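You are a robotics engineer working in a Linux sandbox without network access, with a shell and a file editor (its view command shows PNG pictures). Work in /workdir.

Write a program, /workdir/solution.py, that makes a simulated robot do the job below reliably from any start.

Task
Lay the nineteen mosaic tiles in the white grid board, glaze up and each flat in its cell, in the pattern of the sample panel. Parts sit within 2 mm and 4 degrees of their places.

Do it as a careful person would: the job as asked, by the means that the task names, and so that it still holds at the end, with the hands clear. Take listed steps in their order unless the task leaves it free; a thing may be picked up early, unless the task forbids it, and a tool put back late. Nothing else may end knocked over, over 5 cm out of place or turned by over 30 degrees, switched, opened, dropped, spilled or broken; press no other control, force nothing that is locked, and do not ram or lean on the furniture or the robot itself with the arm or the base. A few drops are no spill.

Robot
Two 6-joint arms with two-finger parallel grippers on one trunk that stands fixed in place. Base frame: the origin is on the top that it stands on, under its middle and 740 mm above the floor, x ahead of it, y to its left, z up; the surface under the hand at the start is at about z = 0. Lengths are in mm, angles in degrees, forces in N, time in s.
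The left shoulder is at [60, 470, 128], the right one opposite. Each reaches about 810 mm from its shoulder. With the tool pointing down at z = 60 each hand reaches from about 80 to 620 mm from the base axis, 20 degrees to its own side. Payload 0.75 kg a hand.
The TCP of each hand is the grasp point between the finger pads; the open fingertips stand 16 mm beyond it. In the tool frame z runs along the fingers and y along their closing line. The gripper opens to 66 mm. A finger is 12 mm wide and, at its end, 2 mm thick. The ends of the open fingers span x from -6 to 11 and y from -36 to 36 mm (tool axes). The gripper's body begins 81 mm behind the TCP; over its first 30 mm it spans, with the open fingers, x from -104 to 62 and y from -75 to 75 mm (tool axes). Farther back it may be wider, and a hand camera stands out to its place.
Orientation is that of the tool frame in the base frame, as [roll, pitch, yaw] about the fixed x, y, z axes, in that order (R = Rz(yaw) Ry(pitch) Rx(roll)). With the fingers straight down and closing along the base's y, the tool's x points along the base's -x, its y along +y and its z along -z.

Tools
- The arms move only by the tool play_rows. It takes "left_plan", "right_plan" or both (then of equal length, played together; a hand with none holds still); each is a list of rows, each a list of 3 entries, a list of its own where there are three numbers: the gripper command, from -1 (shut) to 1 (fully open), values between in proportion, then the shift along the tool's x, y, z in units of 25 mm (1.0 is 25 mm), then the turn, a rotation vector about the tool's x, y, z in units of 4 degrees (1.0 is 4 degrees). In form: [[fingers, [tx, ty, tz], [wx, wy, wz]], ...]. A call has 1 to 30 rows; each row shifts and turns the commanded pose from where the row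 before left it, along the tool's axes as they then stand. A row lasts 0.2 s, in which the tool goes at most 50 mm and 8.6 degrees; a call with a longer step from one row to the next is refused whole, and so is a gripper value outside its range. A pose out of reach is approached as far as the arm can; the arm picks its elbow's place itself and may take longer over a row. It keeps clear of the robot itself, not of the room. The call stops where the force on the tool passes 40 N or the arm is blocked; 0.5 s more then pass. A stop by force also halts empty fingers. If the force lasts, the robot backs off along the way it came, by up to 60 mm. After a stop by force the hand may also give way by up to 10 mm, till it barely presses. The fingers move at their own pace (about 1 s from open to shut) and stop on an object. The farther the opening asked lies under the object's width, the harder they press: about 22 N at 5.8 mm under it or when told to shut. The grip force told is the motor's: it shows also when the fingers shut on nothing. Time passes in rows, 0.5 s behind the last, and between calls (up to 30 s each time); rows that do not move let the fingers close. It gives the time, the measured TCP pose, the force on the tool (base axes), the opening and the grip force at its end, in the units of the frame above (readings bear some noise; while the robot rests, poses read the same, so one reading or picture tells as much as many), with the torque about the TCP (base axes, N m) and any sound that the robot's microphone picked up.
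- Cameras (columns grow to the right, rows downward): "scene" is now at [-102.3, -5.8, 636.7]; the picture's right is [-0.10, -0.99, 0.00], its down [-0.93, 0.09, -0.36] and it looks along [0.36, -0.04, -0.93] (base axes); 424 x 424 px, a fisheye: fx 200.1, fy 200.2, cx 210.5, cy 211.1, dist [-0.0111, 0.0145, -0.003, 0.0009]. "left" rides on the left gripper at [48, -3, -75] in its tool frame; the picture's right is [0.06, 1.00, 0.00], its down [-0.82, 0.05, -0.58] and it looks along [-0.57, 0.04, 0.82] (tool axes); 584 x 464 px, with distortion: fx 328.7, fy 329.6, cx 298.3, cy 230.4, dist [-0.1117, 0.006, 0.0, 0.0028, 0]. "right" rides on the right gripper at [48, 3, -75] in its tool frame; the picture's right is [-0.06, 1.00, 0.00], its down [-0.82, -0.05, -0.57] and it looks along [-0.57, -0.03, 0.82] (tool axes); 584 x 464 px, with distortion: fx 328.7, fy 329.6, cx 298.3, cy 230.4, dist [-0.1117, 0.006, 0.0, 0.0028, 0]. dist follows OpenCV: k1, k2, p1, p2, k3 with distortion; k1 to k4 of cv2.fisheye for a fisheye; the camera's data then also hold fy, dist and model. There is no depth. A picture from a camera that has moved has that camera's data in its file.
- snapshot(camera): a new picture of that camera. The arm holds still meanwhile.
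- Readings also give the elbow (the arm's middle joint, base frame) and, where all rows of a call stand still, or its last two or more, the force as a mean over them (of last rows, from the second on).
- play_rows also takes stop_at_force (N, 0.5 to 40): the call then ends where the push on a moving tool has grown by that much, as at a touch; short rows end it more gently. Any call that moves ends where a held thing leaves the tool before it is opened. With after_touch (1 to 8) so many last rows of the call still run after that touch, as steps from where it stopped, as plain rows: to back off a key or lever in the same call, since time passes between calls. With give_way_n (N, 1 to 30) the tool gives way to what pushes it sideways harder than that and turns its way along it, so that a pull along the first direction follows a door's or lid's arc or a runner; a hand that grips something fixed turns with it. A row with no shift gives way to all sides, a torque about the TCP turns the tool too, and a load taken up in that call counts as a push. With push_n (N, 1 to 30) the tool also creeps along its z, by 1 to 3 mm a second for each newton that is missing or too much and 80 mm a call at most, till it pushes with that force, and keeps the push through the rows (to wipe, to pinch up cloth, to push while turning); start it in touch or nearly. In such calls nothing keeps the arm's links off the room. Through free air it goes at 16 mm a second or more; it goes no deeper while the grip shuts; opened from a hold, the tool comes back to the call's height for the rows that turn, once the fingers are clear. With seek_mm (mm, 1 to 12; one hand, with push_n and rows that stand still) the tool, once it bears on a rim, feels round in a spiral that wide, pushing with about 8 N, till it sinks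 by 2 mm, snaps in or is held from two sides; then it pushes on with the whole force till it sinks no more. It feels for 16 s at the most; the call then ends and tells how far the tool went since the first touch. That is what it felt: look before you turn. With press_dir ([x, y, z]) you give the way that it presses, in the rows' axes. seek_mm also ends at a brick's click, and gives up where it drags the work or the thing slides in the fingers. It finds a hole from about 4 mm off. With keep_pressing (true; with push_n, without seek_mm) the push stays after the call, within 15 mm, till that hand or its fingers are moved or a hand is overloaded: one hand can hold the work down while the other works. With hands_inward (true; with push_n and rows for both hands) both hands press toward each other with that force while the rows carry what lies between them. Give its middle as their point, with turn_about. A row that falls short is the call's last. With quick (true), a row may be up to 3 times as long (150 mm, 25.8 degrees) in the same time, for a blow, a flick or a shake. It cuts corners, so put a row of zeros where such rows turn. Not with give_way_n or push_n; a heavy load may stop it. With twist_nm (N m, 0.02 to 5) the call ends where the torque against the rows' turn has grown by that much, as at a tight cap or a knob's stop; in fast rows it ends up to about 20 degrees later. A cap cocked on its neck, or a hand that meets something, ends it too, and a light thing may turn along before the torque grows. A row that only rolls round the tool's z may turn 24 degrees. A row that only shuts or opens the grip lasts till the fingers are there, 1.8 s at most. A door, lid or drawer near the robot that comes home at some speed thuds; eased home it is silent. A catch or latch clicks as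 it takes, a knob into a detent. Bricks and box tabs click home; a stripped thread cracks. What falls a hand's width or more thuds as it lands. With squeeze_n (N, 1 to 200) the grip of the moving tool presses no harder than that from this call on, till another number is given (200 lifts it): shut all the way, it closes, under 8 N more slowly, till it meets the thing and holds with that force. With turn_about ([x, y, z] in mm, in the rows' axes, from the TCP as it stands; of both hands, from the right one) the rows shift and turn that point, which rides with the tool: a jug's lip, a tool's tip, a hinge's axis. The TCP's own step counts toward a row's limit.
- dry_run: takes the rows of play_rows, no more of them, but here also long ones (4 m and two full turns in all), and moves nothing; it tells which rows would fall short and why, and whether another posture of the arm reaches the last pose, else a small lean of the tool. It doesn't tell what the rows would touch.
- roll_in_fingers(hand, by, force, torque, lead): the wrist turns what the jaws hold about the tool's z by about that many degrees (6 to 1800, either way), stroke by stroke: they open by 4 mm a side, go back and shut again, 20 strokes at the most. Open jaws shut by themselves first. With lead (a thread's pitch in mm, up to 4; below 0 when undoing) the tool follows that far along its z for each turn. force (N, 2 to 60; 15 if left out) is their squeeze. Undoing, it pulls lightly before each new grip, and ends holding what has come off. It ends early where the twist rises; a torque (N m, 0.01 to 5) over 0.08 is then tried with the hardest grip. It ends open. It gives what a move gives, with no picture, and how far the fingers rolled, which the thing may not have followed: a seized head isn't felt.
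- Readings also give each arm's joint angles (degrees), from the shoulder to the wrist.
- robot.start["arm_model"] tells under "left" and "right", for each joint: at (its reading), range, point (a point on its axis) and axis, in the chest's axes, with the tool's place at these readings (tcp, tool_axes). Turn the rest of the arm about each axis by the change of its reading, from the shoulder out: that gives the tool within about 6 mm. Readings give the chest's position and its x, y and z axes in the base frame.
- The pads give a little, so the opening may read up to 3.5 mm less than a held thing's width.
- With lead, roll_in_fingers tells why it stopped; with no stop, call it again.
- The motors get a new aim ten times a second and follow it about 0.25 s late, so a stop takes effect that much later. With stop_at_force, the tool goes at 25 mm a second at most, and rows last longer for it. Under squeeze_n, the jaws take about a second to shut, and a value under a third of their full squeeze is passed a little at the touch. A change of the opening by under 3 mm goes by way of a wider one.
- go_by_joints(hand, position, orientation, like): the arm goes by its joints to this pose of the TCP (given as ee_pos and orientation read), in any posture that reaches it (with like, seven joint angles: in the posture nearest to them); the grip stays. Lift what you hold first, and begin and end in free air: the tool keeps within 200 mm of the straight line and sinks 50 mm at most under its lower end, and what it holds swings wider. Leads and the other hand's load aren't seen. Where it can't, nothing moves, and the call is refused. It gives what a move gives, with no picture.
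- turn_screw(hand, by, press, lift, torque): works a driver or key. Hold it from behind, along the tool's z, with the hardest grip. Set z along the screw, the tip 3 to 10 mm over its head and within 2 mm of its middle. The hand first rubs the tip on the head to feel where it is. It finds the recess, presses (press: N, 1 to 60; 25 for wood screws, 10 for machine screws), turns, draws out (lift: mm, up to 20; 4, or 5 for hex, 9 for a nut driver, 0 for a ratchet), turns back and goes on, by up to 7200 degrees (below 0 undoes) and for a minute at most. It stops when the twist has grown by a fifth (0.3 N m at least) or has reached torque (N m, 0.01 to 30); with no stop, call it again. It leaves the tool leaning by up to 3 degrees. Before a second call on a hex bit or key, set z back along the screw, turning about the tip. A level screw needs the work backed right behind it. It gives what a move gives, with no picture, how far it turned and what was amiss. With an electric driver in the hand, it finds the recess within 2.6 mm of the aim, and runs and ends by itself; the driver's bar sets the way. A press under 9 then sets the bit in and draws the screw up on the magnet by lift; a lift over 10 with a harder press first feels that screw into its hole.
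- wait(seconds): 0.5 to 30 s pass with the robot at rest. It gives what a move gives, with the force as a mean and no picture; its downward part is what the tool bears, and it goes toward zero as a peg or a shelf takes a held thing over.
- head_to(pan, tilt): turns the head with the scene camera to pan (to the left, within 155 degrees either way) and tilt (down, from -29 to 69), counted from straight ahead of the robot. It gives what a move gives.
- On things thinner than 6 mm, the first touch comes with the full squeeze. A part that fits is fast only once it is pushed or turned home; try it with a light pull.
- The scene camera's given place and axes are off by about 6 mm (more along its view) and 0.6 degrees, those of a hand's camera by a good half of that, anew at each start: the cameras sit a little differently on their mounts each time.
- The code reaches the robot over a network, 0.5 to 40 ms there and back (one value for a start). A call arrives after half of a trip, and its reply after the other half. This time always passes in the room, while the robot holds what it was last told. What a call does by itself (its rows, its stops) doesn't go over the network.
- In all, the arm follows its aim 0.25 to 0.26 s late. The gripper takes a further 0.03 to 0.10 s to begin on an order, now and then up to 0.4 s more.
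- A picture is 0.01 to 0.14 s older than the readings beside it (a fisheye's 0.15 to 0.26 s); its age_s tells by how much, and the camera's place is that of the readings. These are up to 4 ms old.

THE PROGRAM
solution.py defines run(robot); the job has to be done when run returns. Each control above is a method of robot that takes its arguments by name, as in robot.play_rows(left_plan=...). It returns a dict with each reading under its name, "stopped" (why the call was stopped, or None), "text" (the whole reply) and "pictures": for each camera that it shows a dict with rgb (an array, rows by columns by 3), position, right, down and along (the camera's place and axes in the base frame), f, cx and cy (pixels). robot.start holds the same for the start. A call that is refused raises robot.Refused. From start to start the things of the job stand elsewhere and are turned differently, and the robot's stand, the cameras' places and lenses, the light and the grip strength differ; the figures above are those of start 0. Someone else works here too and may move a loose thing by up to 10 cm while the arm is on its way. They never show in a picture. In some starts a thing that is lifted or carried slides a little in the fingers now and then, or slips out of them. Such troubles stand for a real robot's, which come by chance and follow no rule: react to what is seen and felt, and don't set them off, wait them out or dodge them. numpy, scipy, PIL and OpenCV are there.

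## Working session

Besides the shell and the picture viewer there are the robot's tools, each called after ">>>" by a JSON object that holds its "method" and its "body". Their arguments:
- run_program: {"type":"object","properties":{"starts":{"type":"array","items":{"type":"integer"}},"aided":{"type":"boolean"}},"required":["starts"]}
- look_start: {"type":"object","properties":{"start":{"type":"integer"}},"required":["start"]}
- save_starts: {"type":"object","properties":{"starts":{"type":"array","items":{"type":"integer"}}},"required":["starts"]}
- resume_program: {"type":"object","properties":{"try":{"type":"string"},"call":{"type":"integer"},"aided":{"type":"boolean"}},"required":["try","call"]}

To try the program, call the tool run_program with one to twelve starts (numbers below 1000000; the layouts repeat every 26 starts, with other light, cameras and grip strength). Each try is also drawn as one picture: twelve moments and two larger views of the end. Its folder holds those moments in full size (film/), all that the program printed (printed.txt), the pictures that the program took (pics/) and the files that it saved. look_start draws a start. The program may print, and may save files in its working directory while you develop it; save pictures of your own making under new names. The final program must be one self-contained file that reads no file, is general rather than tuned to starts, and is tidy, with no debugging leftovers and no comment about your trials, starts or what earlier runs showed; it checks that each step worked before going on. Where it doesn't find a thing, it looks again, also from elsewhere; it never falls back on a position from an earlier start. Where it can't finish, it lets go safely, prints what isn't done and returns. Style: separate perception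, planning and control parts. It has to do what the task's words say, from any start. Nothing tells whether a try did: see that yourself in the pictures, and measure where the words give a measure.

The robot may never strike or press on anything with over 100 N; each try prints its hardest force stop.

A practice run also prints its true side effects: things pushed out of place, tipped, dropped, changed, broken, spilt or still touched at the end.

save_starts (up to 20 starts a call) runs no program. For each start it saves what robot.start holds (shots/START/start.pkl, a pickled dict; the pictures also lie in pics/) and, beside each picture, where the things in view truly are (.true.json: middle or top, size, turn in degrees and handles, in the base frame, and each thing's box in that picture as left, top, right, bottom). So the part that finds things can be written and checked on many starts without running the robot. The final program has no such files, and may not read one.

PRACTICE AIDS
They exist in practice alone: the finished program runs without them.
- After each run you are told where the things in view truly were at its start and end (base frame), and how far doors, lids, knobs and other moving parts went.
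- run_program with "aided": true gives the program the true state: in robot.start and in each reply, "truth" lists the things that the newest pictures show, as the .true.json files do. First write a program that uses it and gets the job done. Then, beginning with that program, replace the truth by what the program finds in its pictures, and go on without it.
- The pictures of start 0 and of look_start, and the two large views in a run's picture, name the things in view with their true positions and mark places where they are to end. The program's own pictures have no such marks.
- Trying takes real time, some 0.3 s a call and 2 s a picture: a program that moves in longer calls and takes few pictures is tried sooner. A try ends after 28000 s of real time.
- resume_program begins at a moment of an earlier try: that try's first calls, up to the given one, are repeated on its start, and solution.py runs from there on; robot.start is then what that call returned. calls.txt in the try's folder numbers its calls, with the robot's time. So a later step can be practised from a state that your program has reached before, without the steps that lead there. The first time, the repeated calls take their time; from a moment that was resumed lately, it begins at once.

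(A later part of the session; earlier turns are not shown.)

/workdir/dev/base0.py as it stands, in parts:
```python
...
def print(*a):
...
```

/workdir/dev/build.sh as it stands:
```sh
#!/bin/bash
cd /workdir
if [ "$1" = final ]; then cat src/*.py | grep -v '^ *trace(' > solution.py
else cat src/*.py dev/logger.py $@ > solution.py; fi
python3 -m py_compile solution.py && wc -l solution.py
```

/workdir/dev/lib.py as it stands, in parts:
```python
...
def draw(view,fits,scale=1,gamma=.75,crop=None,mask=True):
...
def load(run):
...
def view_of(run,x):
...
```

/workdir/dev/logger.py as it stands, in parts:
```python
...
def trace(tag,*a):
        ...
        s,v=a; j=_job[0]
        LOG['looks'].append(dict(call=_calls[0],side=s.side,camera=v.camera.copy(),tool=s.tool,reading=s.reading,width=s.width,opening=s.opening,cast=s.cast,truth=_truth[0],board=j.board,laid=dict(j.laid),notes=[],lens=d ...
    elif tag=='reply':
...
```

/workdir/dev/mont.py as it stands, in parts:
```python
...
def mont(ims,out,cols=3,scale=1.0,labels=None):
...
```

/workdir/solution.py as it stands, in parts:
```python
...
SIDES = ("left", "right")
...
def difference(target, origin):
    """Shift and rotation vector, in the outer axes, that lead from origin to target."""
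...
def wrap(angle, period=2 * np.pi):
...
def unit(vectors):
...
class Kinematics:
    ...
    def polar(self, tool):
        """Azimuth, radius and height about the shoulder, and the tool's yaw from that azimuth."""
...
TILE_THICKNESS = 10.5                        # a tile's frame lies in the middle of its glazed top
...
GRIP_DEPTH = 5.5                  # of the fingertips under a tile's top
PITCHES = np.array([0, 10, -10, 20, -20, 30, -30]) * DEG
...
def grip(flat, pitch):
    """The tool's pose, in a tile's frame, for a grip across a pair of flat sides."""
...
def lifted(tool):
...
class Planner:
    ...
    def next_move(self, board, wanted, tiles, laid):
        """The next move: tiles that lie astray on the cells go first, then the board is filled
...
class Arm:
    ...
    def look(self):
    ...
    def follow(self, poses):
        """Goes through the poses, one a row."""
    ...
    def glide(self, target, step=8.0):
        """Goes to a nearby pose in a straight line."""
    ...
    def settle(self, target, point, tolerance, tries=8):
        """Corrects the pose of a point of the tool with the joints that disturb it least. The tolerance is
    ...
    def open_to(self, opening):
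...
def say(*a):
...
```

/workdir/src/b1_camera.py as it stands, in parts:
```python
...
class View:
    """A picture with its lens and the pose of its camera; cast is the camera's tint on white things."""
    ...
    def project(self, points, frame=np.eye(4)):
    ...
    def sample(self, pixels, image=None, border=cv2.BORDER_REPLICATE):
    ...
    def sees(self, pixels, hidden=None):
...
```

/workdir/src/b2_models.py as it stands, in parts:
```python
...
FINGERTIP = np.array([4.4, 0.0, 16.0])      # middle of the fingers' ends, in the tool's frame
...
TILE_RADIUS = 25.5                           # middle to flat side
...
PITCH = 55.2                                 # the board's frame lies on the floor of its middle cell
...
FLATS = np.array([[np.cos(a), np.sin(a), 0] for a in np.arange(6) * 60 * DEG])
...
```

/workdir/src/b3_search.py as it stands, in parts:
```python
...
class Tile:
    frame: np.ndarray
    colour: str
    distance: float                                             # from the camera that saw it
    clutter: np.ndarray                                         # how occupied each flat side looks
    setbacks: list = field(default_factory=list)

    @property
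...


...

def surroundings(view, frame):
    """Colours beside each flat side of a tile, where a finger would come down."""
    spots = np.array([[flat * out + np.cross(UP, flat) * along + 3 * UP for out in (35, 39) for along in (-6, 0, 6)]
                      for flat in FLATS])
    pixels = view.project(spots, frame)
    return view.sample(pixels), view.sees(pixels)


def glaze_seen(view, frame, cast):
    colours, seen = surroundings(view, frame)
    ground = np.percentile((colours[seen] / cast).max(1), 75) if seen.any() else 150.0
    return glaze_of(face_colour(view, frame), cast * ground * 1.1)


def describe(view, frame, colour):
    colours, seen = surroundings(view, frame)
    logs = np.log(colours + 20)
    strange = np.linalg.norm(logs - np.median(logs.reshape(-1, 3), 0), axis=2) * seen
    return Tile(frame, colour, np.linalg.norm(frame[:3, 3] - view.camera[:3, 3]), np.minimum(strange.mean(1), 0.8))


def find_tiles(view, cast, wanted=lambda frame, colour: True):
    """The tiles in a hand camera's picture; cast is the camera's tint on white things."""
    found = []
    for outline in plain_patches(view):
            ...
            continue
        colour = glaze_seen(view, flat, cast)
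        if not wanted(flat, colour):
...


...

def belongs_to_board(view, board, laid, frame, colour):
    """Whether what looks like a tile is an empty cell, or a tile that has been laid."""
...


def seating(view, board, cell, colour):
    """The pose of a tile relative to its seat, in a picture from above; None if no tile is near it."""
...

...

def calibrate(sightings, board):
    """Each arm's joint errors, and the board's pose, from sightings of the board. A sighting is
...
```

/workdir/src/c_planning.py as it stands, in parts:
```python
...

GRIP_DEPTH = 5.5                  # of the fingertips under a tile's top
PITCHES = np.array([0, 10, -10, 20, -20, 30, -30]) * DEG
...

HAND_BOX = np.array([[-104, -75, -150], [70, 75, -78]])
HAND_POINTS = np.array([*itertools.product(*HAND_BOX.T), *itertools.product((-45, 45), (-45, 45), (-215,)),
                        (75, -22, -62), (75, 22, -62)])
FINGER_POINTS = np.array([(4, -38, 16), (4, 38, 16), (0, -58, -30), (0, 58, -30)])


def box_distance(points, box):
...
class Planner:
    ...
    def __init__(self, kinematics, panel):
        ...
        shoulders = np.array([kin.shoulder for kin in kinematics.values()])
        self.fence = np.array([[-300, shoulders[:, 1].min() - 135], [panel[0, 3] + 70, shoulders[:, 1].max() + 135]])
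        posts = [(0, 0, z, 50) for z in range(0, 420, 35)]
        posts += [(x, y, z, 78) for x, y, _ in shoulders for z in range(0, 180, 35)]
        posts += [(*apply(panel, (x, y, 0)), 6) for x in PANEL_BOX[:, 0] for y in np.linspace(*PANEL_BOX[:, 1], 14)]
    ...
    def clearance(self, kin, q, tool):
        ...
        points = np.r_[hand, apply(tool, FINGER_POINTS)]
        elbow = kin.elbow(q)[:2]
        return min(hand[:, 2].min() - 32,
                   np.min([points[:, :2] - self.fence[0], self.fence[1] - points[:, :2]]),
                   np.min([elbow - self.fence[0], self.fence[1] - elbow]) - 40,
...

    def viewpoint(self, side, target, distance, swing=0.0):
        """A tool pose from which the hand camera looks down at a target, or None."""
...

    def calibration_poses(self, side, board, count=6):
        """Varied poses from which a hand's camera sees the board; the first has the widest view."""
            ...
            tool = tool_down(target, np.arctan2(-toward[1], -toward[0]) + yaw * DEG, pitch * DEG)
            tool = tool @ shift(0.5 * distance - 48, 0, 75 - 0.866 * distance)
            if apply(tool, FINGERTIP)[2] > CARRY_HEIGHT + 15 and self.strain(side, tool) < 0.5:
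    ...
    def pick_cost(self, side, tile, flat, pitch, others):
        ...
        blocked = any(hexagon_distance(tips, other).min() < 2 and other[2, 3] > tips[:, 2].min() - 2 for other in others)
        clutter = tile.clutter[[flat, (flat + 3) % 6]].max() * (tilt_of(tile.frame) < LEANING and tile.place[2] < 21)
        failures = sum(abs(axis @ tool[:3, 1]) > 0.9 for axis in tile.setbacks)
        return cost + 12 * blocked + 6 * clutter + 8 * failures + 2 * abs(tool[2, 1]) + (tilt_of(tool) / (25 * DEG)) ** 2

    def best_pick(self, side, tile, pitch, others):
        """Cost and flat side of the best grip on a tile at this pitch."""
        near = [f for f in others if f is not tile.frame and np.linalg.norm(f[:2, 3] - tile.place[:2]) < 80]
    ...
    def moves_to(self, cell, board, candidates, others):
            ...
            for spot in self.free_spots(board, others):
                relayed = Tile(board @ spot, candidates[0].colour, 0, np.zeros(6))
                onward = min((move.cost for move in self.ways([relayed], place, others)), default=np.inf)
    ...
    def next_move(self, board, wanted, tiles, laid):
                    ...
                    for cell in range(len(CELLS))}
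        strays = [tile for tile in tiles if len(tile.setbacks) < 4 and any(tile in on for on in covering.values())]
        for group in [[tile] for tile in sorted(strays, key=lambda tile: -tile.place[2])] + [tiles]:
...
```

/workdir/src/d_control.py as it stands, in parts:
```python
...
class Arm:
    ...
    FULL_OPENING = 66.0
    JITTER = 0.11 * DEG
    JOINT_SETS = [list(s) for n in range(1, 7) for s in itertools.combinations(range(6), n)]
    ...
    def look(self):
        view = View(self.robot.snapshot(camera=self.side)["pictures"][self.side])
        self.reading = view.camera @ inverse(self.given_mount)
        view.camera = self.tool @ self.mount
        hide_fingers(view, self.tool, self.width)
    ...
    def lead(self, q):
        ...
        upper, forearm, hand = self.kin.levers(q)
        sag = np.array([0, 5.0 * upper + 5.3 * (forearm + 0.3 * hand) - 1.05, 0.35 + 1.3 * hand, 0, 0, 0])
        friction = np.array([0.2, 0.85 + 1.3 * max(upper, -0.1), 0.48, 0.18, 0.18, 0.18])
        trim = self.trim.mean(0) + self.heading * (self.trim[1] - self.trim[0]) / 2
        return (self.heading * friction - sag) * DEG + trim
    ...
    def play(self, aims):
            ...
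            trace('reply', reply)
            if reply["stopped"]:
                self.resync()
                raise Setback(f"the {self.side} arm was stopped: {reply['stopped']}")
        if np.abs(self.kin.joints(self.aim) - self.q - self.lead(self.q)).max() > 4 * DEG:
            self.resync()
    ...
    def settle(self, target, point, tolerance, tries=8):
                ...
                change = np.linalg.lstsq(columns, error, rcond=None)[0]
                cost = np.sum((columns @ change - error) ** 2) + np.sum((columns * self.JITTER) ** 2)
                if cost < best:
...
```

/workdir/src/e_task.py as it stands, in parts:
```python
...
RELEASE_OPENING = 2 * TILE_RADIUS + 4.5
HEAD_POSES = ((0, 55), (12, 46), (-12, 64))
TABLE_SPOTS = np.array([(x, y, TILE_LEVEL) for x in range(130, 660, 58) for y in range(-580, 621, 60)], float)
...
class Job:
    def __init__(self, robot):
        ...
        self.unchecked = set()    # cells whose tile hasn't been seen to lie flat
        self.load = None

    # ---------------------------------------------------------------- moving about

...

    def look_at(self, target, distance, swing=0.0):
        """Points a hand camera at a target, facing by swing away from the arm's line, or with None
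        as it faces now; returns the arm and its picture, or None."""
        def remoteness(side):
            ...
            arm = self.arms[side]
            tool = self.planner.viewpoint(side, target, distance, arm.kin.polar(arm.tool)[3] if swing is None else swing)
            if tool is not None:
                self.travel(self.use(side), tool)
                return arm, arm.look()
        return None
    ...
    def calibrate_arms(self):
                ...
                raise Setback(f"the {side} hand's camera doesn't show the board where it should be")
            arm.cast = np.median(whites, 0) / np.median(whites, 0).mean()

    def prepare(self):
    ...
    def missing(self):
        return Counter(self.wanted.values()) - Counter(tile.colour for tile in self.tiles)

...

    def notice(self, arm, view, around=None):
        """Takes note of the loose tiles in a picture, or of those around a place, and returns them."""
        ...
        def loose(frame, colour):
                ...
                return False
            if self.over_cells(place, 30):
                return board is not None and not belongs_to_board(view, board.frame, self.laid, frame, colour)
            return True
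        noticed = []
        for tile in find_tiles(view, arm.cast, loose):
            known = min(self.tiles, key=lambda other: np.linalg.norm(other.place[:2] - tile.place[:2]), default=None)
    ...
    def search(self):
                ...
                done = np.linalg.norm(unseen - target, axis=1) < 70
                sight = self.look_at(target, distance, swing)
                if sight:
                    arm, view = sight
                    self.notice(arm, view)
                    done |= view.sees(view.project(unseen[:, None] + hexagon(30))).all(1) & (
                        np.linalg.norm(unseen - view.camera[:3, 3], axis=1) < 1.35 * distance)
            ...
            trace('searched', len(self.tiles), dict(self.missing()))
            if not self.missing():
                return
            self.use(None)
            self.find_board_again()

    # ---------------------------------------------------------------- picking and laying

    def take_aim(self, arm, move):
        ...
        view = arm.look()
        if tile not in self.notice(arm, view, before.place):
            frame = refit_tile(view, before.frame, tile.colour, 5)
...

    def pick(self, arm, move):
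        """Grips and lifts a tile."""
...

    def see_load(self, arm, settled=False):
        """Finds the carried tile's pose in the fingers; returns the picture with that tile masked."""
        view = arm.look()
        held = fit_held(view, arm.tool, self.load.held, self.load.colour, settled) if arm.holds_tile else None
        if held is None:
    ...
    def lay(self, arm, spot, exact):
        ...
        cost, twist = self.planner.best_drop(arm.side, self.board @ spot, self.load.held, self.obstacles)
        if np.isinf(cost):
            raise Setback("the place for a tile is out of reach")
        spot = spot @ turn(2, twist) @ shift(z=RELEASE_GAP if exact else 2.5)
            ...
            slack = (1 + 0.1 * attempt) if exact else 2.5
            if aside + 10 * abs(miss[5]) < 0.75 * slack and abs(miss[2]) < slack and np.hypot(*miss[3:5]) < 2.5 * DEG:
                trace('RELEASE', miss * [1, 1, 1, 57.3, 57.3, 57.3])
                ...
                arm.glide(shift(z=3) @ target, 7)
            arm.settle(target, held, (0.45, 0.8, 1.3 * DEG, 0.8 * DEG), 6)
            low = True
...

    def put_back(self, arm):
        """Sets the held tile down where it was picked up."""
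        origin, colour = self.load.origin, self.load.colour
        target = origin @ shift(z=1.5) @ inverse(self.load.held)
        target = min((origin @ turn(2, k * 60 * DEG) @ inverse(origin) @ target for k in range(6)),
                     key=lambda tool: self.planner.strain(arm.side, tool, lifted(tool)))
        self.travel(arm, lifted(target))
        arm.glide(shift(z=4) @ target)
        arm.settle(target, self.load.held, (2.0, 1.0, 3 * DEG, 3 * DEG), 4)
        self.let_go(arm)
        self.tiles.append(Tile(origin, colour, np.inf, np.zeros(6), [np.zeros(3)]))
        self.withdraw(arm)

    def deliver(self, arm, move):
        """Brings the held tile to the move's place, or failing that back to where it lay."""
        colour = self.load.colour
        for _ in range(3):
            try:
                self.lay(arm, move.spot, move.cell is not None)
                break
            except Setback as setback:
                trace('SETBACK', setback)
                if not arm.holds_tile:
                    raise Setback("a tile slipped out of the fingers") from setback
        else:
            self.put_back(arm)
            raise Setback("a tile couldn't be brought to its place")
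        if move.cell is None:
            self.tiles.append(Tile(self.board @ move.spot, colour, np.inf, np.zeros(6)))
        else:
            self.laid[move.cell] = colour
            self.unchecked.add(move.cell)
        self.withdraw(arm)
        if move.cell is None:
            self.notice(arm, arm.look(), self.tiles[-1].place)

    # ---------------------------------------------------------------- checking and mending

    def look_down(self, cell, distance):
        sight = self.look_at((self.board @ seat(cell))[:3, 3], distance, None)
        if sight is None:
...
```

View /workdir/v/a.png

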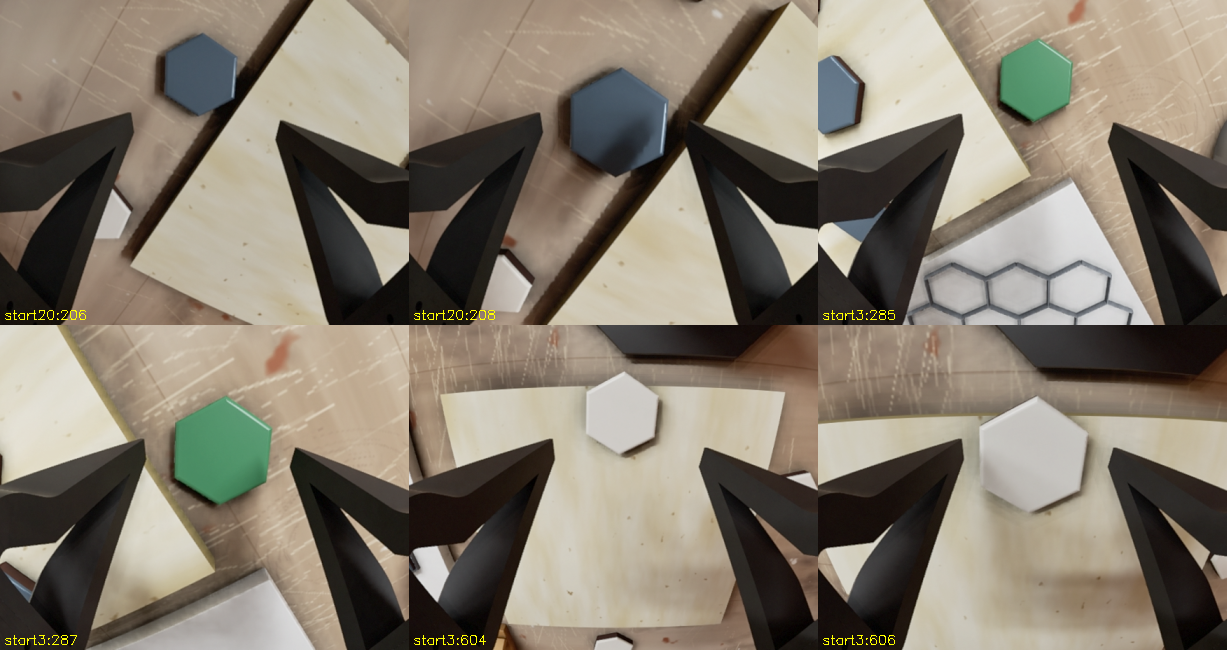

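```bash
cd /workdir && cat > dev/t34.py <<'EOF'
exec(open('dev/lib.py').read())
rows=[]
for run in sys.argv[1:]:
  for x in load(run)['looks']:
    if 'seating' not in x or x['call']%2: continue
    v=view_of(run,x); cell,colour,off,board=x['seating']
    for t in find_tiles(v,np.ones(3),lambda f,c:c=='white' and np.linalg.norm(apply(board,CELLS)[:,:2]-f[:2,3],axis=1).min()<30):
        p=apply(inverse(board),t.place); k=np.linalg.norm(CELLS[:,:2]-p[:2],axis=1).argmin()
        rows.append((k in x['laid'],t.distance,p[2],np.linalg.norm(CELLS[k,:2]-p[:2]),tilt_of(t.frame)/DEG))
R=np.array(rows)
for laid in (0,1):
  for lo,hi in ((0,190),(190,400)):
    Q=R[(R[:,0]==laid)&(R[:,1]>lo)&(R[:,1]<hi)]
    if len(Q): print(laid,lo,len(Q),'z',np.percentile(Q[:,2],[0,5,50,95,100]),'xy',np.percentile(Q[:,3],[50,95,100]),'tilt',np.percentile(Q[:,4],[50,95,100]))
EOF
cat > dev/t35.py <<'EOF'
exec(open('dev/lib.py').read())
ims=[]
for run,call in (('011_start20',206),('011_start3',285),('011_start1',1072),('011_start7',60),('008_start20',60),('011_start7',300)):
    L=load(run); x=min(L['looks'],key=lambda x:abs(x['call']-call)); v=view_of(run,x)
    r,g,b=np.moveaxis(cv2.GaussianBlur(v.rgb,(0,0),1.5),2,0)
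    im=draw(v,[],1,mask=False); m=(g>0.92*r); im[m]=(im[m]*.5+[127,0,127]).astype(np.uint8); ims.append(im)
mont(ims,'v/a.png',3,.6,['']*6)
EOF
rm -f v/a.png; python3 dev/t34.py 011_start20 011_start3 011_start7 011_start1 & python3 dev/t35.py; wait
```

```text
0 0 116 z [ 1.49  4.6   5.7  12.2  17.14] xy [2.28 6.48 9.24] tilt [ 1.18  9.78 34.25]
0 190 104 z [-3.17 -1.33  4.93 11.54 13.75] xy [2.03 6.83 9.  ] tilt [ 2.44  7.46 15.75]
1 0 35 z [ 9.95 10.37 11.4  13.13 13.92] xy [0.49 1.69 2.26] tilt [0.76 1.27 1.64]
1 190 13 z [10.96 11.05 12.12 13.54 13.89] xy [2.14 3.74 4.34] tilt [0.68 0.93 0.99]
```

View /workdir/v/a.png

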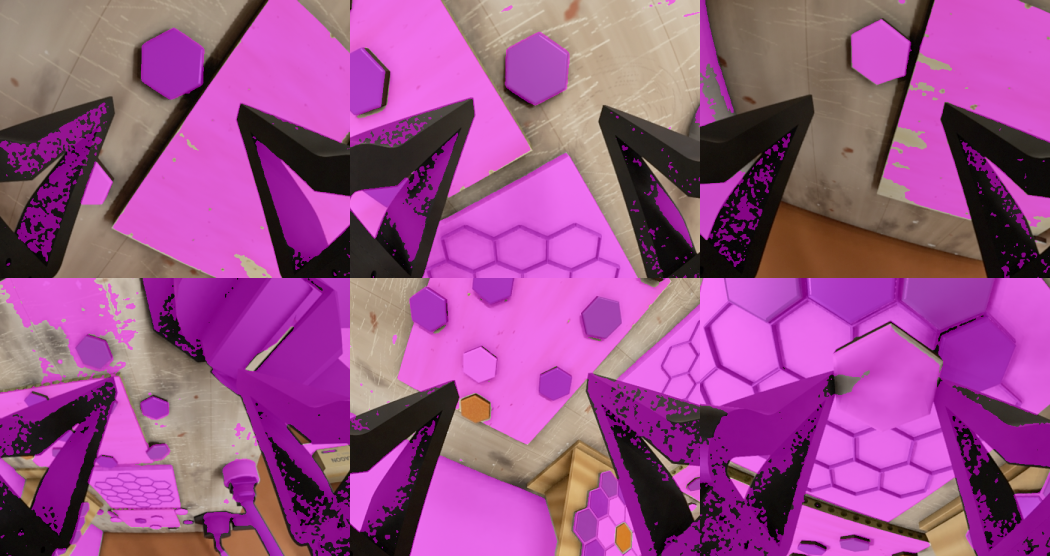

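```bash
cd /workdir && rm -rf src_v2 && cp -r src src_v2 && python3 - <<'EOF'
def edit(p, pairs):
    s=open(p).read()
    for a,b in pairs:
        assert s.count(a)==1,(p,a,s.count(a))
        s=s.replace(a,b)
    open(p,'w').write(s)
def between(p,a,b):
    s=open(p).read(); i=s.index(a); return s[i:s.index(b,i)]

p='src/b3_search.py'
edit(p,[
('''    clutter: np.ndarray                                         # how occupied each flat side looks
    setbacks: list = field(default_factory=list)
''','''    clutter: np.ndarray = field(default_factory=lambda: np.zeros(6))   # how occupied each flat side looks
    setbacks: list = field(default_factory=list)                # tool poses of the grips that failed
'''),
(between(p,'def surroundings','def find_tiles'),'''def surroundings(view, frame):
    """Colours beside each flat side of a tile, where a finger would pass the height of a batt."""
    spots = np.array([[flat * out + np.cross(UP, flat) * along + 4.5 * UP for out in (33, 36, 39) for along in (-8, 0, 8)]
                      for flat in FLATS])
    pixels = view.project(spots, frame)
    return view.sample(pixels), view.sees(pixels)


def glaze_seen(view, frame):
    colours, seen = surroundings(view, frame)
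    ground = np.percentile(colours[seen].max(1), 75) if seen.any() else 150.0
    return glaze_of(face_colour(view, frame), ground * 1.1)


def describe(view, frame, colour):
    """A tile's record. What rises over the table beside it, a batt or the board, is brighter than the table."""
    colours, seen = surroundings(view, frame)
    light = colours[..., 1]
    raised = seen & (light > 1.2 * np.percentile(light, 45))
    on_table = tilt_of(frame) < LEANING and frame[2, 3] < TILE_LEVEL + 1
    return Tile(frame, colour, np.linalg.norm(frame[:3, 3] - view.camera[:3, 3]), raised.mean(1) * on_table)


'''),
('''def find_tiles(view, cast, wanted=lambda frame, colour: True):
    """The tiles in a hand camera's picture; cast is the camera's tint on white things."""''',
'''def find_tiles(view, wanted):
    """The tiles in a hand camera's picture, as far as wanted(pose, colour) asks for them."""'''),
('glaze_seen(view, flat, cast)','glaze_seen(view, flat)'),
(between(p,'def seating','def calibrate'),'''def shows_cell(view, board, cell):
    return view.sees(view.project(hexagon(TILE_RADIUS), board @ seat(cell))).sum() >= 5


def parallax(eye, place):
    """How far a point at a place seems to shift over the ground for each mm that it is raised."""
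    return (place - eye)[:2] / (eye - place)[2]


def apparent_offset(view, place, colour):
    """Shift and turn from a place to a tile that is taken to lie level at its height; or None."""
    def attempt(start):
        return fit_tile(view, place @ pose(start), colour, [3, 3, 0.1, 0.004, 0.004, 0.08], (6, 4, 3, 3), near_kind=FALL)

    fit = attempt(np.zeros(3))
    if fit.score < 0.82:
        rival = max(map(attempt, CELLS * 4 / PITCH), key=lambda fit: fit.score)
        fit = rival if rival.score > fit.score + 0.05 else fit
    offset = inverse(place) @ fit.frame
    trace('apparent', colour, round(fit.score, 2), len(fit.edges), offset[:2, 3], round(yaw_of(offset) / DEG, 1))
    return np.r_[offset[:2, 3], yaw_of(offset)] if fit.score > 0.5 and len(fit.edges) > 28 else None


def seating(sights, cell, colour):
    """The pose of a tile relative to its seat, from two pictures with the board's pose in each;
    None if no tile is near it. The height comes from the parallax between the pictures."""
    offsets = [apparent_offset(view, board @ seat(cell), colour) for view, board in sights]
    if any(offset is None for offset in offsets):
        return None
    slopes = [parallax(apply(inverse(board), view.camera[:3, 3]), seat(cell)[:3, 3]) for view, board in sights]
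    base = slopes[0] - slopes[1]
    height = (offsets[0] - offsets[1])[:2] @ base / (base @ base)
    x, y, yaw = np.mean(offsets, 0) - np.r_[height * np.mean(slopes, 0), 0]
    return shift(x, y, height) @ turn(2, yaw) if -3.5 < height < 9 else None


def is_seated(offset):
    return (offset is not None and np.hypot(*offset[:2, 3]) < 1.6 and abs(offset[2, 3]) < 1.3
            and abs(yaw_of(offset)) < 3.5 * DEG)


'''),
])

p='src/c_planning.py'
edit(p,[
('GRIP_DEPTH = 5.5 ','GRIP_DEPTH = 7.0 '),
('''FINGER_POINTS = np.array([(4, -38, 16), (4, 38, 16), (0, -58, -30), (0, 58, -30)])
''','''FINGER_POINTS = np.array([(4, -38, 16), (4, 38, 16), (0, -58, -30), (0, 58, -30)])
BASE_BERTH = np.array([(-15, 0, -138, 201), (0, -34, -38, 156), (0, 34, -38, 156)])   # tool points, and how far they keep from an arm's foot
'''),
('panel[0, 3] + 70','panel[0, 3] + 95'),
('(x, y, z, 78)','(x, y, z, 70)'),
('''        elbow = kin.elbow(q)[:2]
        return min(hand[:, 2].min() - 32,
''','''        elbow, foot = kin.elbow(q)[:2], np.r_[kin.shoulder[:2], 18]
        return min(hand[:, 2].min() - 32,
                   (np.linalg.norm(apply(tool, BASE_BERTH[:, :3]) - foot, axis=1) - BASE_BERTH[:, 3]).min(),
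'''),
(between(p,'    def viewpoint','    def calibration_poses'),'''    def viewpoint(self, side, target, distance, swing=0.0, unlike=None):
        """A tool pose from which the hand camera looks down at a target, or None. With unlike,
        the place of another camera, the two see the target from clearly different directions."""
        kin, best = self.kinematics[side], (np.inf, None)
        azimuth = np.arctan2(*(target - kin.shoulder)[1::-1])
        for yaw, pitch in itertools.product((0, 25, -25, 60, -60, 100, -100, 150, -150), (20, 10, 0, -10, -20)):
            tool = tool_down(target, azimuth + swing + yaw * DEG, pitch * DEG)
            tool = tool @ shift(0.44 * distance - CAMERA[0], 0, -0.9 * distance - CAMERA[2])
            cost = abs(yaw) / 50 + (20 - pitch) / 12
            if unlike is not None:
                base = np.linalg.norm(parallax(apply(tool, CAMERA), target) - parallax(unlike, target))
                cost += 25 * max(0.62 - base, 0) if base > 0.4 else np.inf
            if cost < best[0] and apply(tool, FINGERTIP)[2] > CARRY_HEIGHT - 1:
                cost += self.strain(side, tool)
                best = (cost, tool) if cost < best[0] else best
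        return best[1]

'''),
('shift(0.5 * distance - 48, 0, 75 - 0.866 * distance)','shift(0.5 * distance - CAMERA[0], 0, -0.866 * distance - CAMERA[2])'),
('HAND_BOX = np','CAMERA = np.array([48.0, 0.0, -75.0])\nHAND_BOX = np'),
(between(p,'        clutter = tile.clutter','    def best_pick'),'''        clutter = tile.clutter[[flat, (flat + 3) % 6]].max()
        failures = sum((abs(failed[:3, 1] @ tool[:3, 1]) > 0.9) + (np.trace(failed[:3, :3].T @ tool[:3, :3]) > 2.98)
                       for failed in tile.setbacks)
        return cost + 12 * blocked + 9 * clutter + 4 * failures + 2 * abs(tool[2, 1]) + (tilt_of(tool) / (25 * DEG)) ** 2

'''),
('Tile(board @ spot, candidates[0].colour, 0, np.zeros(6))','Tile(board @ spot, candidates[0].colour, 0)'),
('strays = [tile for tile in tiles if len(tile.setbacks) < 4 and any(','strays = [tile for tile in tiles if any('),
])

p='src/d_control.py'
edit(p,[
('JITTER = 0.11 * DEG','JITTER = np.array([0.14, 0.3, 0.28, 0.13, 0.22, 0.16]) * DEG    # by which a joint misses a small step'),
('''        view = View(self.robot.snapshot(camera=self.side)["pictures"][self.side])
        self.reading = view.camera @ inverse(self.given_mount)
''','''        view = View(self.robot.snapshot(camera=self.side)["pictures"][self.side], self.cast)
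'''),
('''        sag = np.array([0, 5.0 * upper + 5.3 * (forearm + 0.3 * hand) - 1.05, 0.35 + 1.3 * hand, 0, 0, 0])
        friction = np.array([0.2, 0.85 + 1.3 * max(upper, -0.1), 0.48, 0.18, 0.18, 0.18])
''','''        load = upper + 0.65 * forearm + 0.25 * hand
        sag = np.array([0, 3.45 * load + 0.06, 2.3 * forearm - 0.27, 0, 1.3 * hand + 0.05, 0])
        friction = np.array([0.21, 1.82 * abs(load) + 0.465, 0.45, 0.14, 0.24, 0.14])
'''),
('''            if reply["stopped"]:
                self.resync()
                raise Setback(f"the {self.side} arm was stopped: {reply['stopped']}")
''','''            if reply["stopped"] or "out of reach" in reply["text"]:
                self.resync()
                raise Setback(f"the {self.side} arm was stopped: {reply['stopped'] or 'out of reach'}")
'''),
('(columns * self.JITTER)','(columns * self.JITTER[joints])'),
])
edit('dev/logger.py',[("cast=s.cast,","cast=s.cast,balanced=True,"),("v.rgb.astype(np.uint8)","np.clip(v.rgb+.5,0,255).astype(np.uint8)")])
EOF
grep -h 'TEXT' runs/011_start*/out.txt runs/008*/out.txt | cut -c1-220 | awk '{$1="";print}' | sort | uniq -c | sort -rn | head -30; cat dev/t19.py | head -20
```

```text
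      1  TEXT left joints allow a turn about the tool's z of: [290.0, -50.0] | stopped in row 7 (left hand): the held thing left the tool; the commanded pose is now the measured one
      1  TEXT left joints allow a turn about the tool's z of: [190.0, -150.0] | stopped in row 12 (left hand): the held thing left the tool; the commanded pose is now the measured one
      1  TEXT left joints allow a turn about the tool's z of: [170.0, -170.0] | stops so far: 7, the hardest at 62 N | stopped in row 6 (left hand): the force on the tool passed its limit at 47 N (the readings are from afte
      1  TEXT left joints allow a turn about the tool's z of: [170.0, -170.0] | stops so far: 6, the hardest at 62 N | stopped in row 7 (left hand): the force on the tool passed its limit at 58 N (the readings are from afte
      1  TEXT left joints allow a turn about the tool's z of: [170.0, -170.0] | stops so far: 5, the hardest at 62 N | stopped in row 6 (left hand): the force on the tool passed its limit at 54 N (the readings are from afte
      1  TEXT left joints allow a turn about the tool's z of: [170.0, -170.0] | stops so far: 4, the hardest at 62 N | stopped in row 6 (left hand): the force on the tool passed its limit at 47 N (the readings are from afte
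      1  TEXT left joints allow a turn about the tool's z of: [170.0, -170.0] | stops so far: 3, the hardest at 62 N | stopped in row 6 (left hand): the force on the tool passed its limit at 62 N (the readings are from afte
      1  TEXT left joints allow a turn about the tool's z of: [170.0, -170.0] | stops so far: 2, the hardest at 54 N | stopped in row 7 (left hand): the force on the tool passed its limit at 48 N (the readings are from afte
      1  TEXT left joints allow a turn about the tool's z of: [170.0, -170.0] | stops so far: 1, the hardest at 54 N | stopped in row 6 (left hand): the force on the tool passed its limit at 54 N (the readings are from afte
      1  TEXT left joints allow a turn about the tool's z of: [160.0, -180.0] | stopped in row 7 (left hand): the held thing left the tool; the commanded pose is now the measured one
      1  TEXT left hand out of reach, approached as far as the arm can: row 4 (row 4: the arm would meet the robot's body; short by 10.0 mm and 0.0 degrees) | left joints allow a turn about the tool's z of: [0.0, -110.0]
      1  TEXT left hand out of reach, approached as far as the arm can: row 1 (row 1: the arm would meet the robot's body; short by 3.0 mm and 0.0 degrees) | left joints allow a turn about the tool's z of: [0.0, -100.0]
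exec(open('dev/lib.py').read())
run=sys.argv[1]; a,b=int(sys.argv[2]),int(sys.argv[3]); L=load(run)
K={'left':Kinematics((60,470,128)),'right':Kinematics((60,-470,128))}
ev=sorted([(m['call'],0,m) for m in L['moves']]+[(x['call'],1,x) for x in L['looks']],key=lambda e:e[:2]); last=None
for c,k,m in ev:
    if a<=c<=b:
        if k==0:
            print(c,m['tag'][:3],'want',(m['wanted']-m['start'])/DEG,'got',(m['q']-m['start'])/DEG if m['tag']=='settle' else (m['q']-m['wanted'])/DEG,'aim-q',(m['aim']-m['q'])/DEG); last=m['q']
        else:
            q=K[m['side']].joints(m['reading']); print(c,'LOOK q',q/DEG,'drift',None if last is None else (q-last)/DEG)
```

```bash
cd /workdir && python3 - <<'EOF'
def edit(p, pairs):
    s=open(p).read()
    for a,b in pairs:
        assert s.count(a)==1,(p,a,s.count(a))
        s=s.replace(a,b)
    open(p,'w').write(s)
def between(p,a,b):
    s=open(p).read(); i=s.index(a); return s[i:s.index(b,i)] if b else s[i:]
p='src/e_task.py'
edit(p,[
('''HEAD_POSES =''','''NARROW_OPENING = 2 * TILE_RADIUS + 8
DISTRUST = 4                      # failed grips after which a tile may be no tile
PATIENCE = 45                     # steps without progress after which the job is given up
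HEAD_POSES ='''),
('''    colour: str
    held: np.ndarray              # the tile's pose in the tool's frame
    origin: np.ndarray            # where it was picked up
''','''    tile: Tile                    # as it lay
    grip: np.ndarray              # the tool's pose when it was picked up
    held: np.ndarray              # the tile's pose in the tool's frame
'''),
('''        self.load = None

    # ---------------------------------------------------------------- moving about''','''        self.unfound = Counter()  # colours that the last search didn't find
        self.load = None
        self.troubles = 0         # steps since the last progress

    # ---------------------------------------------------------------- moving about'''),
('def look_at(self, target, distance, swing=0.0):','def look_at(self, target, distance, swing=0.0, unlike=None):'),
('''            tool = self.planner.viewpoint(side, target, distance, arm.kin.polar(arm.tool)[3] if swing is None else swing)
''','''            facing = arm.kin.polar(arm.tool)[3] if swing is None else swing
            tool = self.planner.viewpoint(side, target, distance, facing, unlike)
'''),
('''            arm.cast = np.median(whites, 0) / np.median(whites, 0).mean()
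''','''            white = arm.cast * np.median(whites, 0)
            arm.cast = white / white.mean()
'''),
('Counter(tile.colour for tile in self.tiles)','Counter(tile.colour for tile in self.tiles if len(tile.setbacks) < DISTRUST)'),
('''            if self.over_cells(place, 30):
                return''','''            if self.over_cells(place, 30) and not any(np.linalg.norm(tile.place[:2] - place[:2]) < 12 for tile in self.tiles):
                return'''),
('find_tiles(view, arm.cast, loose)','find_tiles(view, loose)'),
('def notice(self, arm, view, around=None):','def notice(self, view, around=None):'),
('''                    arm, view = sight
                    self.notice(arm, view)
''','''                    self.notice(view)
'''),
('''                sight = self.look_at(target, distance, swing)
                if sight:
''','''                view = self.look_at(target, distance, swing)
                if view is not None:
'''),
('''as it faces now; returns the arm and its picture, or None."""''','''as it faces now; returns its picture, or None."""'''),
('return arm, arm.look()','return arm.look()'),
('''            if not self.missing():
                return
            self.use(None)
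            self.find_board_again()
''','''            if not self.missing():
                break
            self.use(None)
            self.find_board_again()
        self.unfound = self.missing()
'''),
('self.notice(arm, view, before.place)','self.notice(view, before.place)'),
(between(p,'    def pick(self','    def see_load'),'''    def approach(self, arm, tile, hold):
        """Brings the open fingers just over a tile and fits its pose from there."""
        for _ in range(3):
            arm.glide(tile.frame @ shift(z=GRIP_DEPTH + 13) @ hold, 14)
            frame = refit_tile(arm.look(), tile.frame, tile.colour, 2.5)
            if frame is None:
                raise Setback("a tile can't be made out from close by")
            tile.frame = frame
            offset = apply(inverse(frame) @ arm.tool, FINGERTIP)
            trace('near', offset, round(tilt_of(frame) / DEG, 1), frame[:3, 3])
            if np.hypot(*offset[:2]) < 5:
                return

    def pick(self, arm, move):
        """Grips and lifts a tile."""
        tile, hold, tips = move.tile, grip(move.flat, move.pitch), pose(FINGERTIP)
        self.approach(arm, tile, hold)
        if tile.setbacks or tile.clutter[[move.flat, (move.flat + 3) % 6]].any():
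            arm.open_to(NARROW_OPENING)
            arm.settle(tile.frame @ shift(z=GRIP_DEPTH + 7) @ hold, tips, (1.0, 1.5, 2 * DEG, 2 * DEG), 4)
        target = tile.frame @ hold
        arm.glide(tile.frame @ shift(z=3) @ hold, 6)
        arm.settle(target, tips, (1.6, 1.0, 1.8 * DEG, 2 * DEG), 6)
        miss = difference(arm.tool @ tips, target @ tips)
        if abs(miss[:3] @ tile.frame[:3, 2]) > 2.2 or np.linalg.norm(miss[:3]) > 4.5:
            raise Setback("the fingers don't get down beside a tile")
        arm.open_to(0)
        if not arm.holds_tile:
            arm.open_to(arm.FULL_OPENING)
            raise Setback("the fingers didn't close on a tile")
        self.tiles.remove(tile)
        self.load = Load(tile, arm.tool, inverse(hold))

'''),
('self.load.held, self.load.colour, settled)','self.load.held, self.load.tile.colour, settled)'),
('''        if np.isinf(cost):
            raise Setback("the place for a tile is out of reach")''','''        if np.isinf(cost) or tilt_of(self.load.held) > 40 * DEG:
            raise Setback("a tile can't be laid the way it is held")'''),
('aside + 10 * abs(miss[5]) < 0.75 * slack and abs(miss[2]) < slack and','aside + 10 * abs(miss[5]) < 0.95 * slack and abs(miss[2]) < 1.3 * slack and'),
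('(0.45, 0.8, 1.3 * DEG, 0.8 * DEG), 6)','(0.65, 1.0, 1.5 * DEG, 1.0 * DEG), 6)'),
(between(p,'    def put_back',None),'''    def put_back(self, arm):
        """Sets the held tile down where it was picked up, which also levels it."""
        tile, tool = self.load.tile, self.load.grip
        self.travel(arm, lifted(tool))
        arm.glide(shift(z=5) @ tool, 6)
        arm.settle(shift(z=1.5) @ tool, pose(FINGERTIP), (2.5, 1.5, 3 * DEG, 3 * DEG), 3)
        self.let_go(arm)
        tile.setbacks.append(tool)
        self.tiles.append(tile)
        self.withdraw(arm)

    def deliver(self, arm, move):
        """Brings the held tile to the move's place. One that slips out over its cell counts as laid till checked."""
        colour = self.load.tile.colour
        for attempts_left in (2, 1, 0):
            try:
                self.lay(arm, move.spot, move.cell is not None)
                break
            except Setback as setback:
                trace('SETBACK', 'lay:', setback)
                aside = np.linalg.norm(apply(arm.tool, FINGERTIP)[:2] - (self.board @ move.spot)[:2, 3])
                if not arm.holds_tile and move.cell is not None and aside < 20:
                    self.load = None
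                    break
                if not arm.holds_tile or not attempts_left:
                    raise
        if move.cell is None:
            self.tiles.append(Tile(self.board @ move.spot, colour, np.inf))
        else:
            self.laid[move.cell] = colour
            self.unchecked.add(move.cell)
        self.withdraw(arm)
        if move.cell is None:
            self.notice(arm.look(), self.tiles[-1].place)

    # ---------------------------------------------------------------- checking and mending

    def look_twice(self, cell, distance, swing):
        """Pictures of a cell from two directions, each with the board's pose in it."""
        sights, eye = [], None
        for facing in (swing, None):
            view = self.look_at((self.board @ seat(cell))[:3, 3], distance, facing, eye)
            if view is None:
                raise Setback("a cell can't be looked at")
            self.see_board(view, [cell])
            sights.append((view, self.board))
            eye = view.camera[:3, 3]
        return sights

    def nudge(self, cell, offset):
        """Rests the shut fingers on a tile that has caught on a rib, and draws it into its cell."""
        arm, place = self.arms[self.active], self.board @ seat(cell)
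        way = -unit((place @ offset - place)[:3, 3] * [1, 1, 0]) * (np.hypot(*offset[:2, 3]) + 2.5)
        touch = min((tool_down((place @ offset)[:3, 3], yaw_of(arm.tool) + k * 30 * DEG, pitch) @ pose(-FINGERTIP)
                     for k in (0, 1, -1, 2, -2, 3, -3, 4, -4) for pitch in PITCHES[:5]),
                    key=lambda tool: self.planner.strain(arm.side, tool, lifted(tool)) + tilt_of(tool))
        if np.isinf(self.planner.strain(arm.side, touch, lifted(touch))):
            return
        arm.open_to(0)
        self.travel(arm, lifted(touch))
        arm.glide(shift(z=6) @ touch)
        arm.settle(shift(z=4) @ touch, pose(FINGERTIP), (2.0, 1.5, 3 * DEG, 5 * DEG), 2)
        arm.follow([pose(way * share) @ shift(z=-depth) @ touch
                    for share, depth in ((0, 0), (0, 3), (0, 5), (0, 5), (0.3, 5), (0.6, 5), (1, 5), (1, 5))])
        trace('NUDGED', way, difference(arm.tool, touch)[:3])
        self.withdraw(arm)

    def bed_in(self, cell):
        """Makes sure that a tile lies flat in its cell; one that won't counts as loose again."""
        colour, nudges = self.laid[cell], 0
        for swing in (None, 0, 50 * DEG, -50 * DEG, 0):
            sights = self.look_twice(cell, 160 + 15 * (self.troubles % 5), swing)
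            offset = seating(sights, cell, colour)
            trace('seating', cell, colour, offset, self)
            if is_seated(offset, 1 + 0.1 * nudges):
                self.unchecked -= {other for other in self.unchecked if other == cell or (
                    shows_depth(sights, other) and is_seated(seating(sights, other, self.laid[other]), 1))}
                return
            if offset is None and swing is not None or nudges == 3:
                break
            if offset is not None:
                self.nudge(cell, offset)
                nudges += 1
        self.unchecked.remove(cell)
        del self.laid[cell]
        if offset is not None:
            self.tiles.append(Tile(self.board @ seat(cell) @ offset, colour, np.inf))
        self.notice(sights[-1][0])
        raise Setback("a tile doesn't lie flat in its cell")

    def recover(self):
        """After a setback: puts back what is held, gets the hand clear, and looks for a tile that has left it."""
        arm = self.arms[self.active or SIDES[0]]
        arm.trim[:] = 0
        if self.load and arm.holds_tile:
            return self.put_back(arm)
        lost, self.load = self.load, None
        self.rise(arm)
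        if arm.opening < arm.FULL_OPENING:
            arm.open_to(arm.FULL_OPENING)
        self.tiles = [tile for tile in self.tiles if len(tile.setbacks) < DISTRUST or not self.over_cells(tile.place)]
        view = lost and self.look_at(np.r_[arm.tool[:2, 3], TILE_LEVEL], 240, None)
        if view:
            self.notice(view)

    # ---------------------------------------------------------------- the whole

    def step(self):
        """Checks a tile that has been laid, or else moves the next one."""
        if self.unchecked:
            return self.bed_in(min(self.unchecked))
        if self.missing() - self.unfound:
            self.search()
        move = self.planner.next_move(self.board, self.wanted, self.tiles, self.laid)
        if move is None:
            self.tiles, self.unfound = [], Counter()
            self.troubles += PATIENCE // 3
            raise Setback("no tile can be brought to an open cell")
        trace('MOVE', len(self.laid), move.side, move.tile.colour, move.tile.place, 'tilt', round(tilt_of(move.tile.frame) / DEG), 'pitch', round(move.pitch / DEG), 'cell', move.cell, 'cost', round(move.cost, 1))
        arm = self.use(move.side)
        try:
            if not self.take_aim(arm, move):
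                return
            self.pick(arm, move)
        except Setback:
            move.tile.setbacks.append(move.tile.frame @ grip(move.flat, move.pitch))
            raise
        self.deliver(arm, move)

    def persist(self):
        """Goes on step by step till all tiles are laid and checked, or no more progress is made."""
        best, upset = len(self.laid) - len(self.unchecked), False
        while (self.wanted or self.unchecked) and self.troubles < PATIENCE:
            try:
                self.recover() if upset else self.step()
                upset = False
            except Setback as setback:
                trace('SETBACK', setback)
                self.last_setback, upset = setback, True
            done = len(self.laid) - len(self.unchecked)
            self.troubles, best = (0, done) if done > best else (self.troubles + 1, best)
        if self.wanted or self.unchecked:
            raise self.last_setback

    def work(self):
        self.prepare()
        self.persist()
        self.unchecked = set(self.laid)
        trace('REVIEW')
        self.persist()

    def clear_hands(self):
        for _ in range(3):
            try:
                self.recover()
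                return self.use(None)
            except Setback as setback:
                print(f"While clearing the hands: {setback}.")

    def report(self):
        if self.pattern is None or self.wanted or self.unchecked:
            print(f"Not done: {len(CELLS) - len(self.laid)} tiles aren't laid, {len(self.unchecked)} aren't checked.")
        else:
            print(f"All {len(CELLS)} tiles lie flat in their cells.")


def run(robot):
    job = Job(robot)
    try:
        job.work()
    except (Setback, robot.Refused) as setback:
        print(f"Gave up: {setback}.")
    job.clear_hands()
    job.report()
    trace('end', job)
'''),
('''        self.troubles = 0         # steps since the last progress
''','''        self.troubles = 0         # steps since the last progress
        self.last_setback = Setback("no progress is made")
'''),
])
p='src/b3_search.py'
edit(p,[
(between(p,'def shows_cell','def parallax'),''),
('''def seating(sights''','''def parallaxes(sights, cell):
    return [parallax(apply(inverse(board), view.camera[:3, 3]), seat(cell)[:3, 3]) for view, board in sights]


def shows_depth(sights, cell):
    """Whether two pictures both show a cell whole, steeply enough, and from different directions."""
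    slopes = parallaxes(sights, cell)
    return (all(view.sees(view.project(hexagon(TILE_RADIUS), board @ seat(cell))).all() for view, board in sights)
            and np.linalg.norm(slopes, axis=1).max() < 1.3 and np.linalg.norm(slopes[0] - slopes[1]) > 0.45)


def seating(sights'''),
('''    slopes = [parallax(apply(inverse(board), view.camera[:3, 3]), seat(cell)[:3, 3]) for view, board in sights]
    base''','''    slopes = parallaxes(sights, cell)
    base'''),
('''def is_seated(offset):
    return (offset is not None and np.hypot(*offset[:2, 3]) < 1.6 and abs(offset[2, 3]) < 1.3
''','''def is_seated(offset, slack):
    return (offset is not None and np.hypot(*offset[:2, 3]) < 1.5 * slack and abs(offset[2, 3]) < 1.3 * slack
'''),
])
EOF
cat > dev/exp6.py <<'EOF'
_lay=Job.lay; _rng=np.random.default_rng(5); _n=[0]
def _lay2(self,arm,spot,exact):
    if exact:
        r=[0,0,3.0,0,0,0,3.6][_n[0]%7]; _n[0]+=1; a=_rng.uniform(0,6.28)
        if r: say('OFFSET',r,np.array([r*np.cos(a),r*np.sin(a)]))
        spot=spot@shift(r*np.cos(a),r*np.sin(a))
    return _lay(self,arm,spot,exact)
Job.lay=_lay2
EOF
dev/build.sh dev/exp6.py; python3 -m pyflakes solution.py 2>/dev/null | head; sed -n '/def notice/,/def search/p' src/e_task.py
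```

```text
1812 solution.py
    def notice(self, view, around=None):
        """Takes note of the loose tiles in a picture, or of those around a place, and returns them."""
        board = None
        if around is None or self.over_cells(around, 90):
            board = locate_board(view, self.board, self.laid, 10)

        def loose(frame, colour):
            place = frame[:3, 3]
            if around is not None and np.linalg.norm(place[:2] - around[:2]) > 75:
                return False
            if box_distance(apply(inverse(self.planner.panel), [place]), PANEL_BOX)[0] < 10:
                return False
            if self.over_cells(place, 30) and not any(np.linalg.norm(tile.place[:2] - place[:2]) < 12 for tile in self.tiles):
                return board is not None and not belongs_to_board(view, board.frame, self.laid, frame, colour)
            return True

        noticed = []
        for tile in find_tiles(view, loose):
            known = min(self.tiles, key=lambda other: np.linalg.norm(other.place[:2] - tile.place[:2]), default=None)
            if known is None or np.linalg.norm(known.place[:2] - tile.place[:2]) > 36:
                self.tiles.append(tile)
                known = tile
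            elif tile.distance < known.distance + 30 or around is not None:
                vars(known).update(vars(tile), setbacks=known.setbacks)
            self.planner.widen(tile.place)
            noticed.append(known)
            trace('tile', tile)
        return noticed

    def search(self):
```

```bash
cd /workdir && python3 - <<'EOF'
def edit(p, pairs):
    s=open(p).read()
    for a,b in pairs:
        assert s.count(a)==1,(p,a,s.count(a))
        s=s.replace(a,b)
    open(p,'w').write(s)
def between(p,a,b):
    s=open(p).read(); i=s.index(a); return s[i:s.index(b,i)] if b else s[i:]
p='src/e_task.py'
edit(p,[(between(p,'            if self.over_cells(place, 30) and not any','        noticed = []'),'''            if not self.over_cells(place, 30):
                return True
            if board is None:
                return False
            cell = cell_taken_for(view, board.frame, self.laid, frame, colour)
            known = any(np.linalg.norm(tile.place[:2] - place[:2]) < 12 for tile in self.tiles)
            return cell is None or known and cell not in self.laid

''')])
p='src/b3_search.py'
edit(p,[(between(p,'def belongs_to_board','def parallax('),'''def cell_taken_for(view, board, laid, frame, colour):
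    """The cell, empty or with its tile laid, that looks like a loose tile in this pose; or None."""
    eye, seen = apply(inverse(board), [view.camera[:3, 3], frame[:3, 3]])
    if abs(wrap(yaw_of(frame) - yaw_of(board), 60 * DEG)) < 8 * DEG:
        for cell, middle in enumerate(CELLS):
            level = TILE_THICKNESS if cell in laid else 1.5
            hit = eye + (seen - eye) * (eye[2] - level) / (eye[2] - seen[2])
            if np.linalg.norm(hit[:2] - middle[:2]) < 8 and colour == laid.get(cell, "white"):
                return cell
    return None


''')])
EOF
dev/build.sh dev/exp6.py
cat > dev/lint.py <<'EOF'
import ast,builtins,sys,symtable
src=open('solution.py').read(); t=symtable.symtable(src,'s','exec')
G={s.get_name() for s in t.get_symbols() if s.is_assigned() or s.is_imported() or s.is_namespace()}|set(dir(builtins)); used=set()
def walk(t):
    for s in t.get_symbols():
        if s.is_referenced() and (s.is_global() or t.get_type()=='module'):
            used.add(s.get_name())
            if s.get_name() not in G: print('undefined',s.get_name(),'in',t.get_name())
        if t.get_type()=='function' and s.is_local() and not s.is_referenced() and not s.get_name().startswith('_') and s.get_name()!='self' and not any(s.get_name() in [x.get_name() for x in c.get_symbols()] for c in t.get_children()): print('unused',s.get_name(),'in',t.get_name())
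    for c in t.get_children(): walk(c)
walk(t)
print('unused globals',sorted(G-set(dir(builtins))-used))
tree=ast.parse(src); attrs={n.attr for n in ast.walk(tree) if isinstance(n,ast.Attribute) and isinstance(n.ctx,ast.Load)}
print('unused methods',[f.name for c in tree.body if isinstance(c,ast.ClassDef) for f in c.body if isinstance(f,ast.FunctionDef) and f.name not in attrs and not f.name.startswith('__')])
EOF
python3 dev/lint.py
```

```text
1817 solution.py
unused at in jacobian
unused .0 in genexpr
unused .0 in genexpr
unused .0 in genexpr
unused .0 in genexpr
unused across in slope
unused .0 in genexpr
unused .0 in genexpr
unused taken in rib_edges
unused view in fit_fingers
unused tool in fit_fingers
unused spread in fit_fingers
unused f in lambda
unused image in best_place
unused .0 in genexpr
unused signs in find_board
unused view in read_pattern
unused panel in read_pattern
unused white in read_pattern
unused .0 in genexpr
unused .0 in genexpr
unused flat in surroundings
unused .0 in genexpr
unused .0 in genexpr
unused .0 in genexpr
unused .0 in genexpr
unused cell in parallaxes
unused .0 in genexpr
unused colour in seating
unused .0 in genexpr
unused errors in residuals
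unused frame in residuals
unused step in route
unused height in route
unused .0 in genexpr
unused .0 in genexpr
unused .0 in genexpr
unused .0 in genexpr
unused .0 in genexpr
unused .0 in genexpr
unused others in free_spots
unused .0 in genexpr
unused .0 in genexpr
unused .0 in genexpr
unused covering in next_move
unused .0 in genexpr
unused .0 in genexpr
unused .0 in genexpr
unused .0 in genexpr
unused .0 in genexpr
unused .0 in genexpr
unused .0 in genexpr
unused globals ['cell', 'flat']
unused methods []
```

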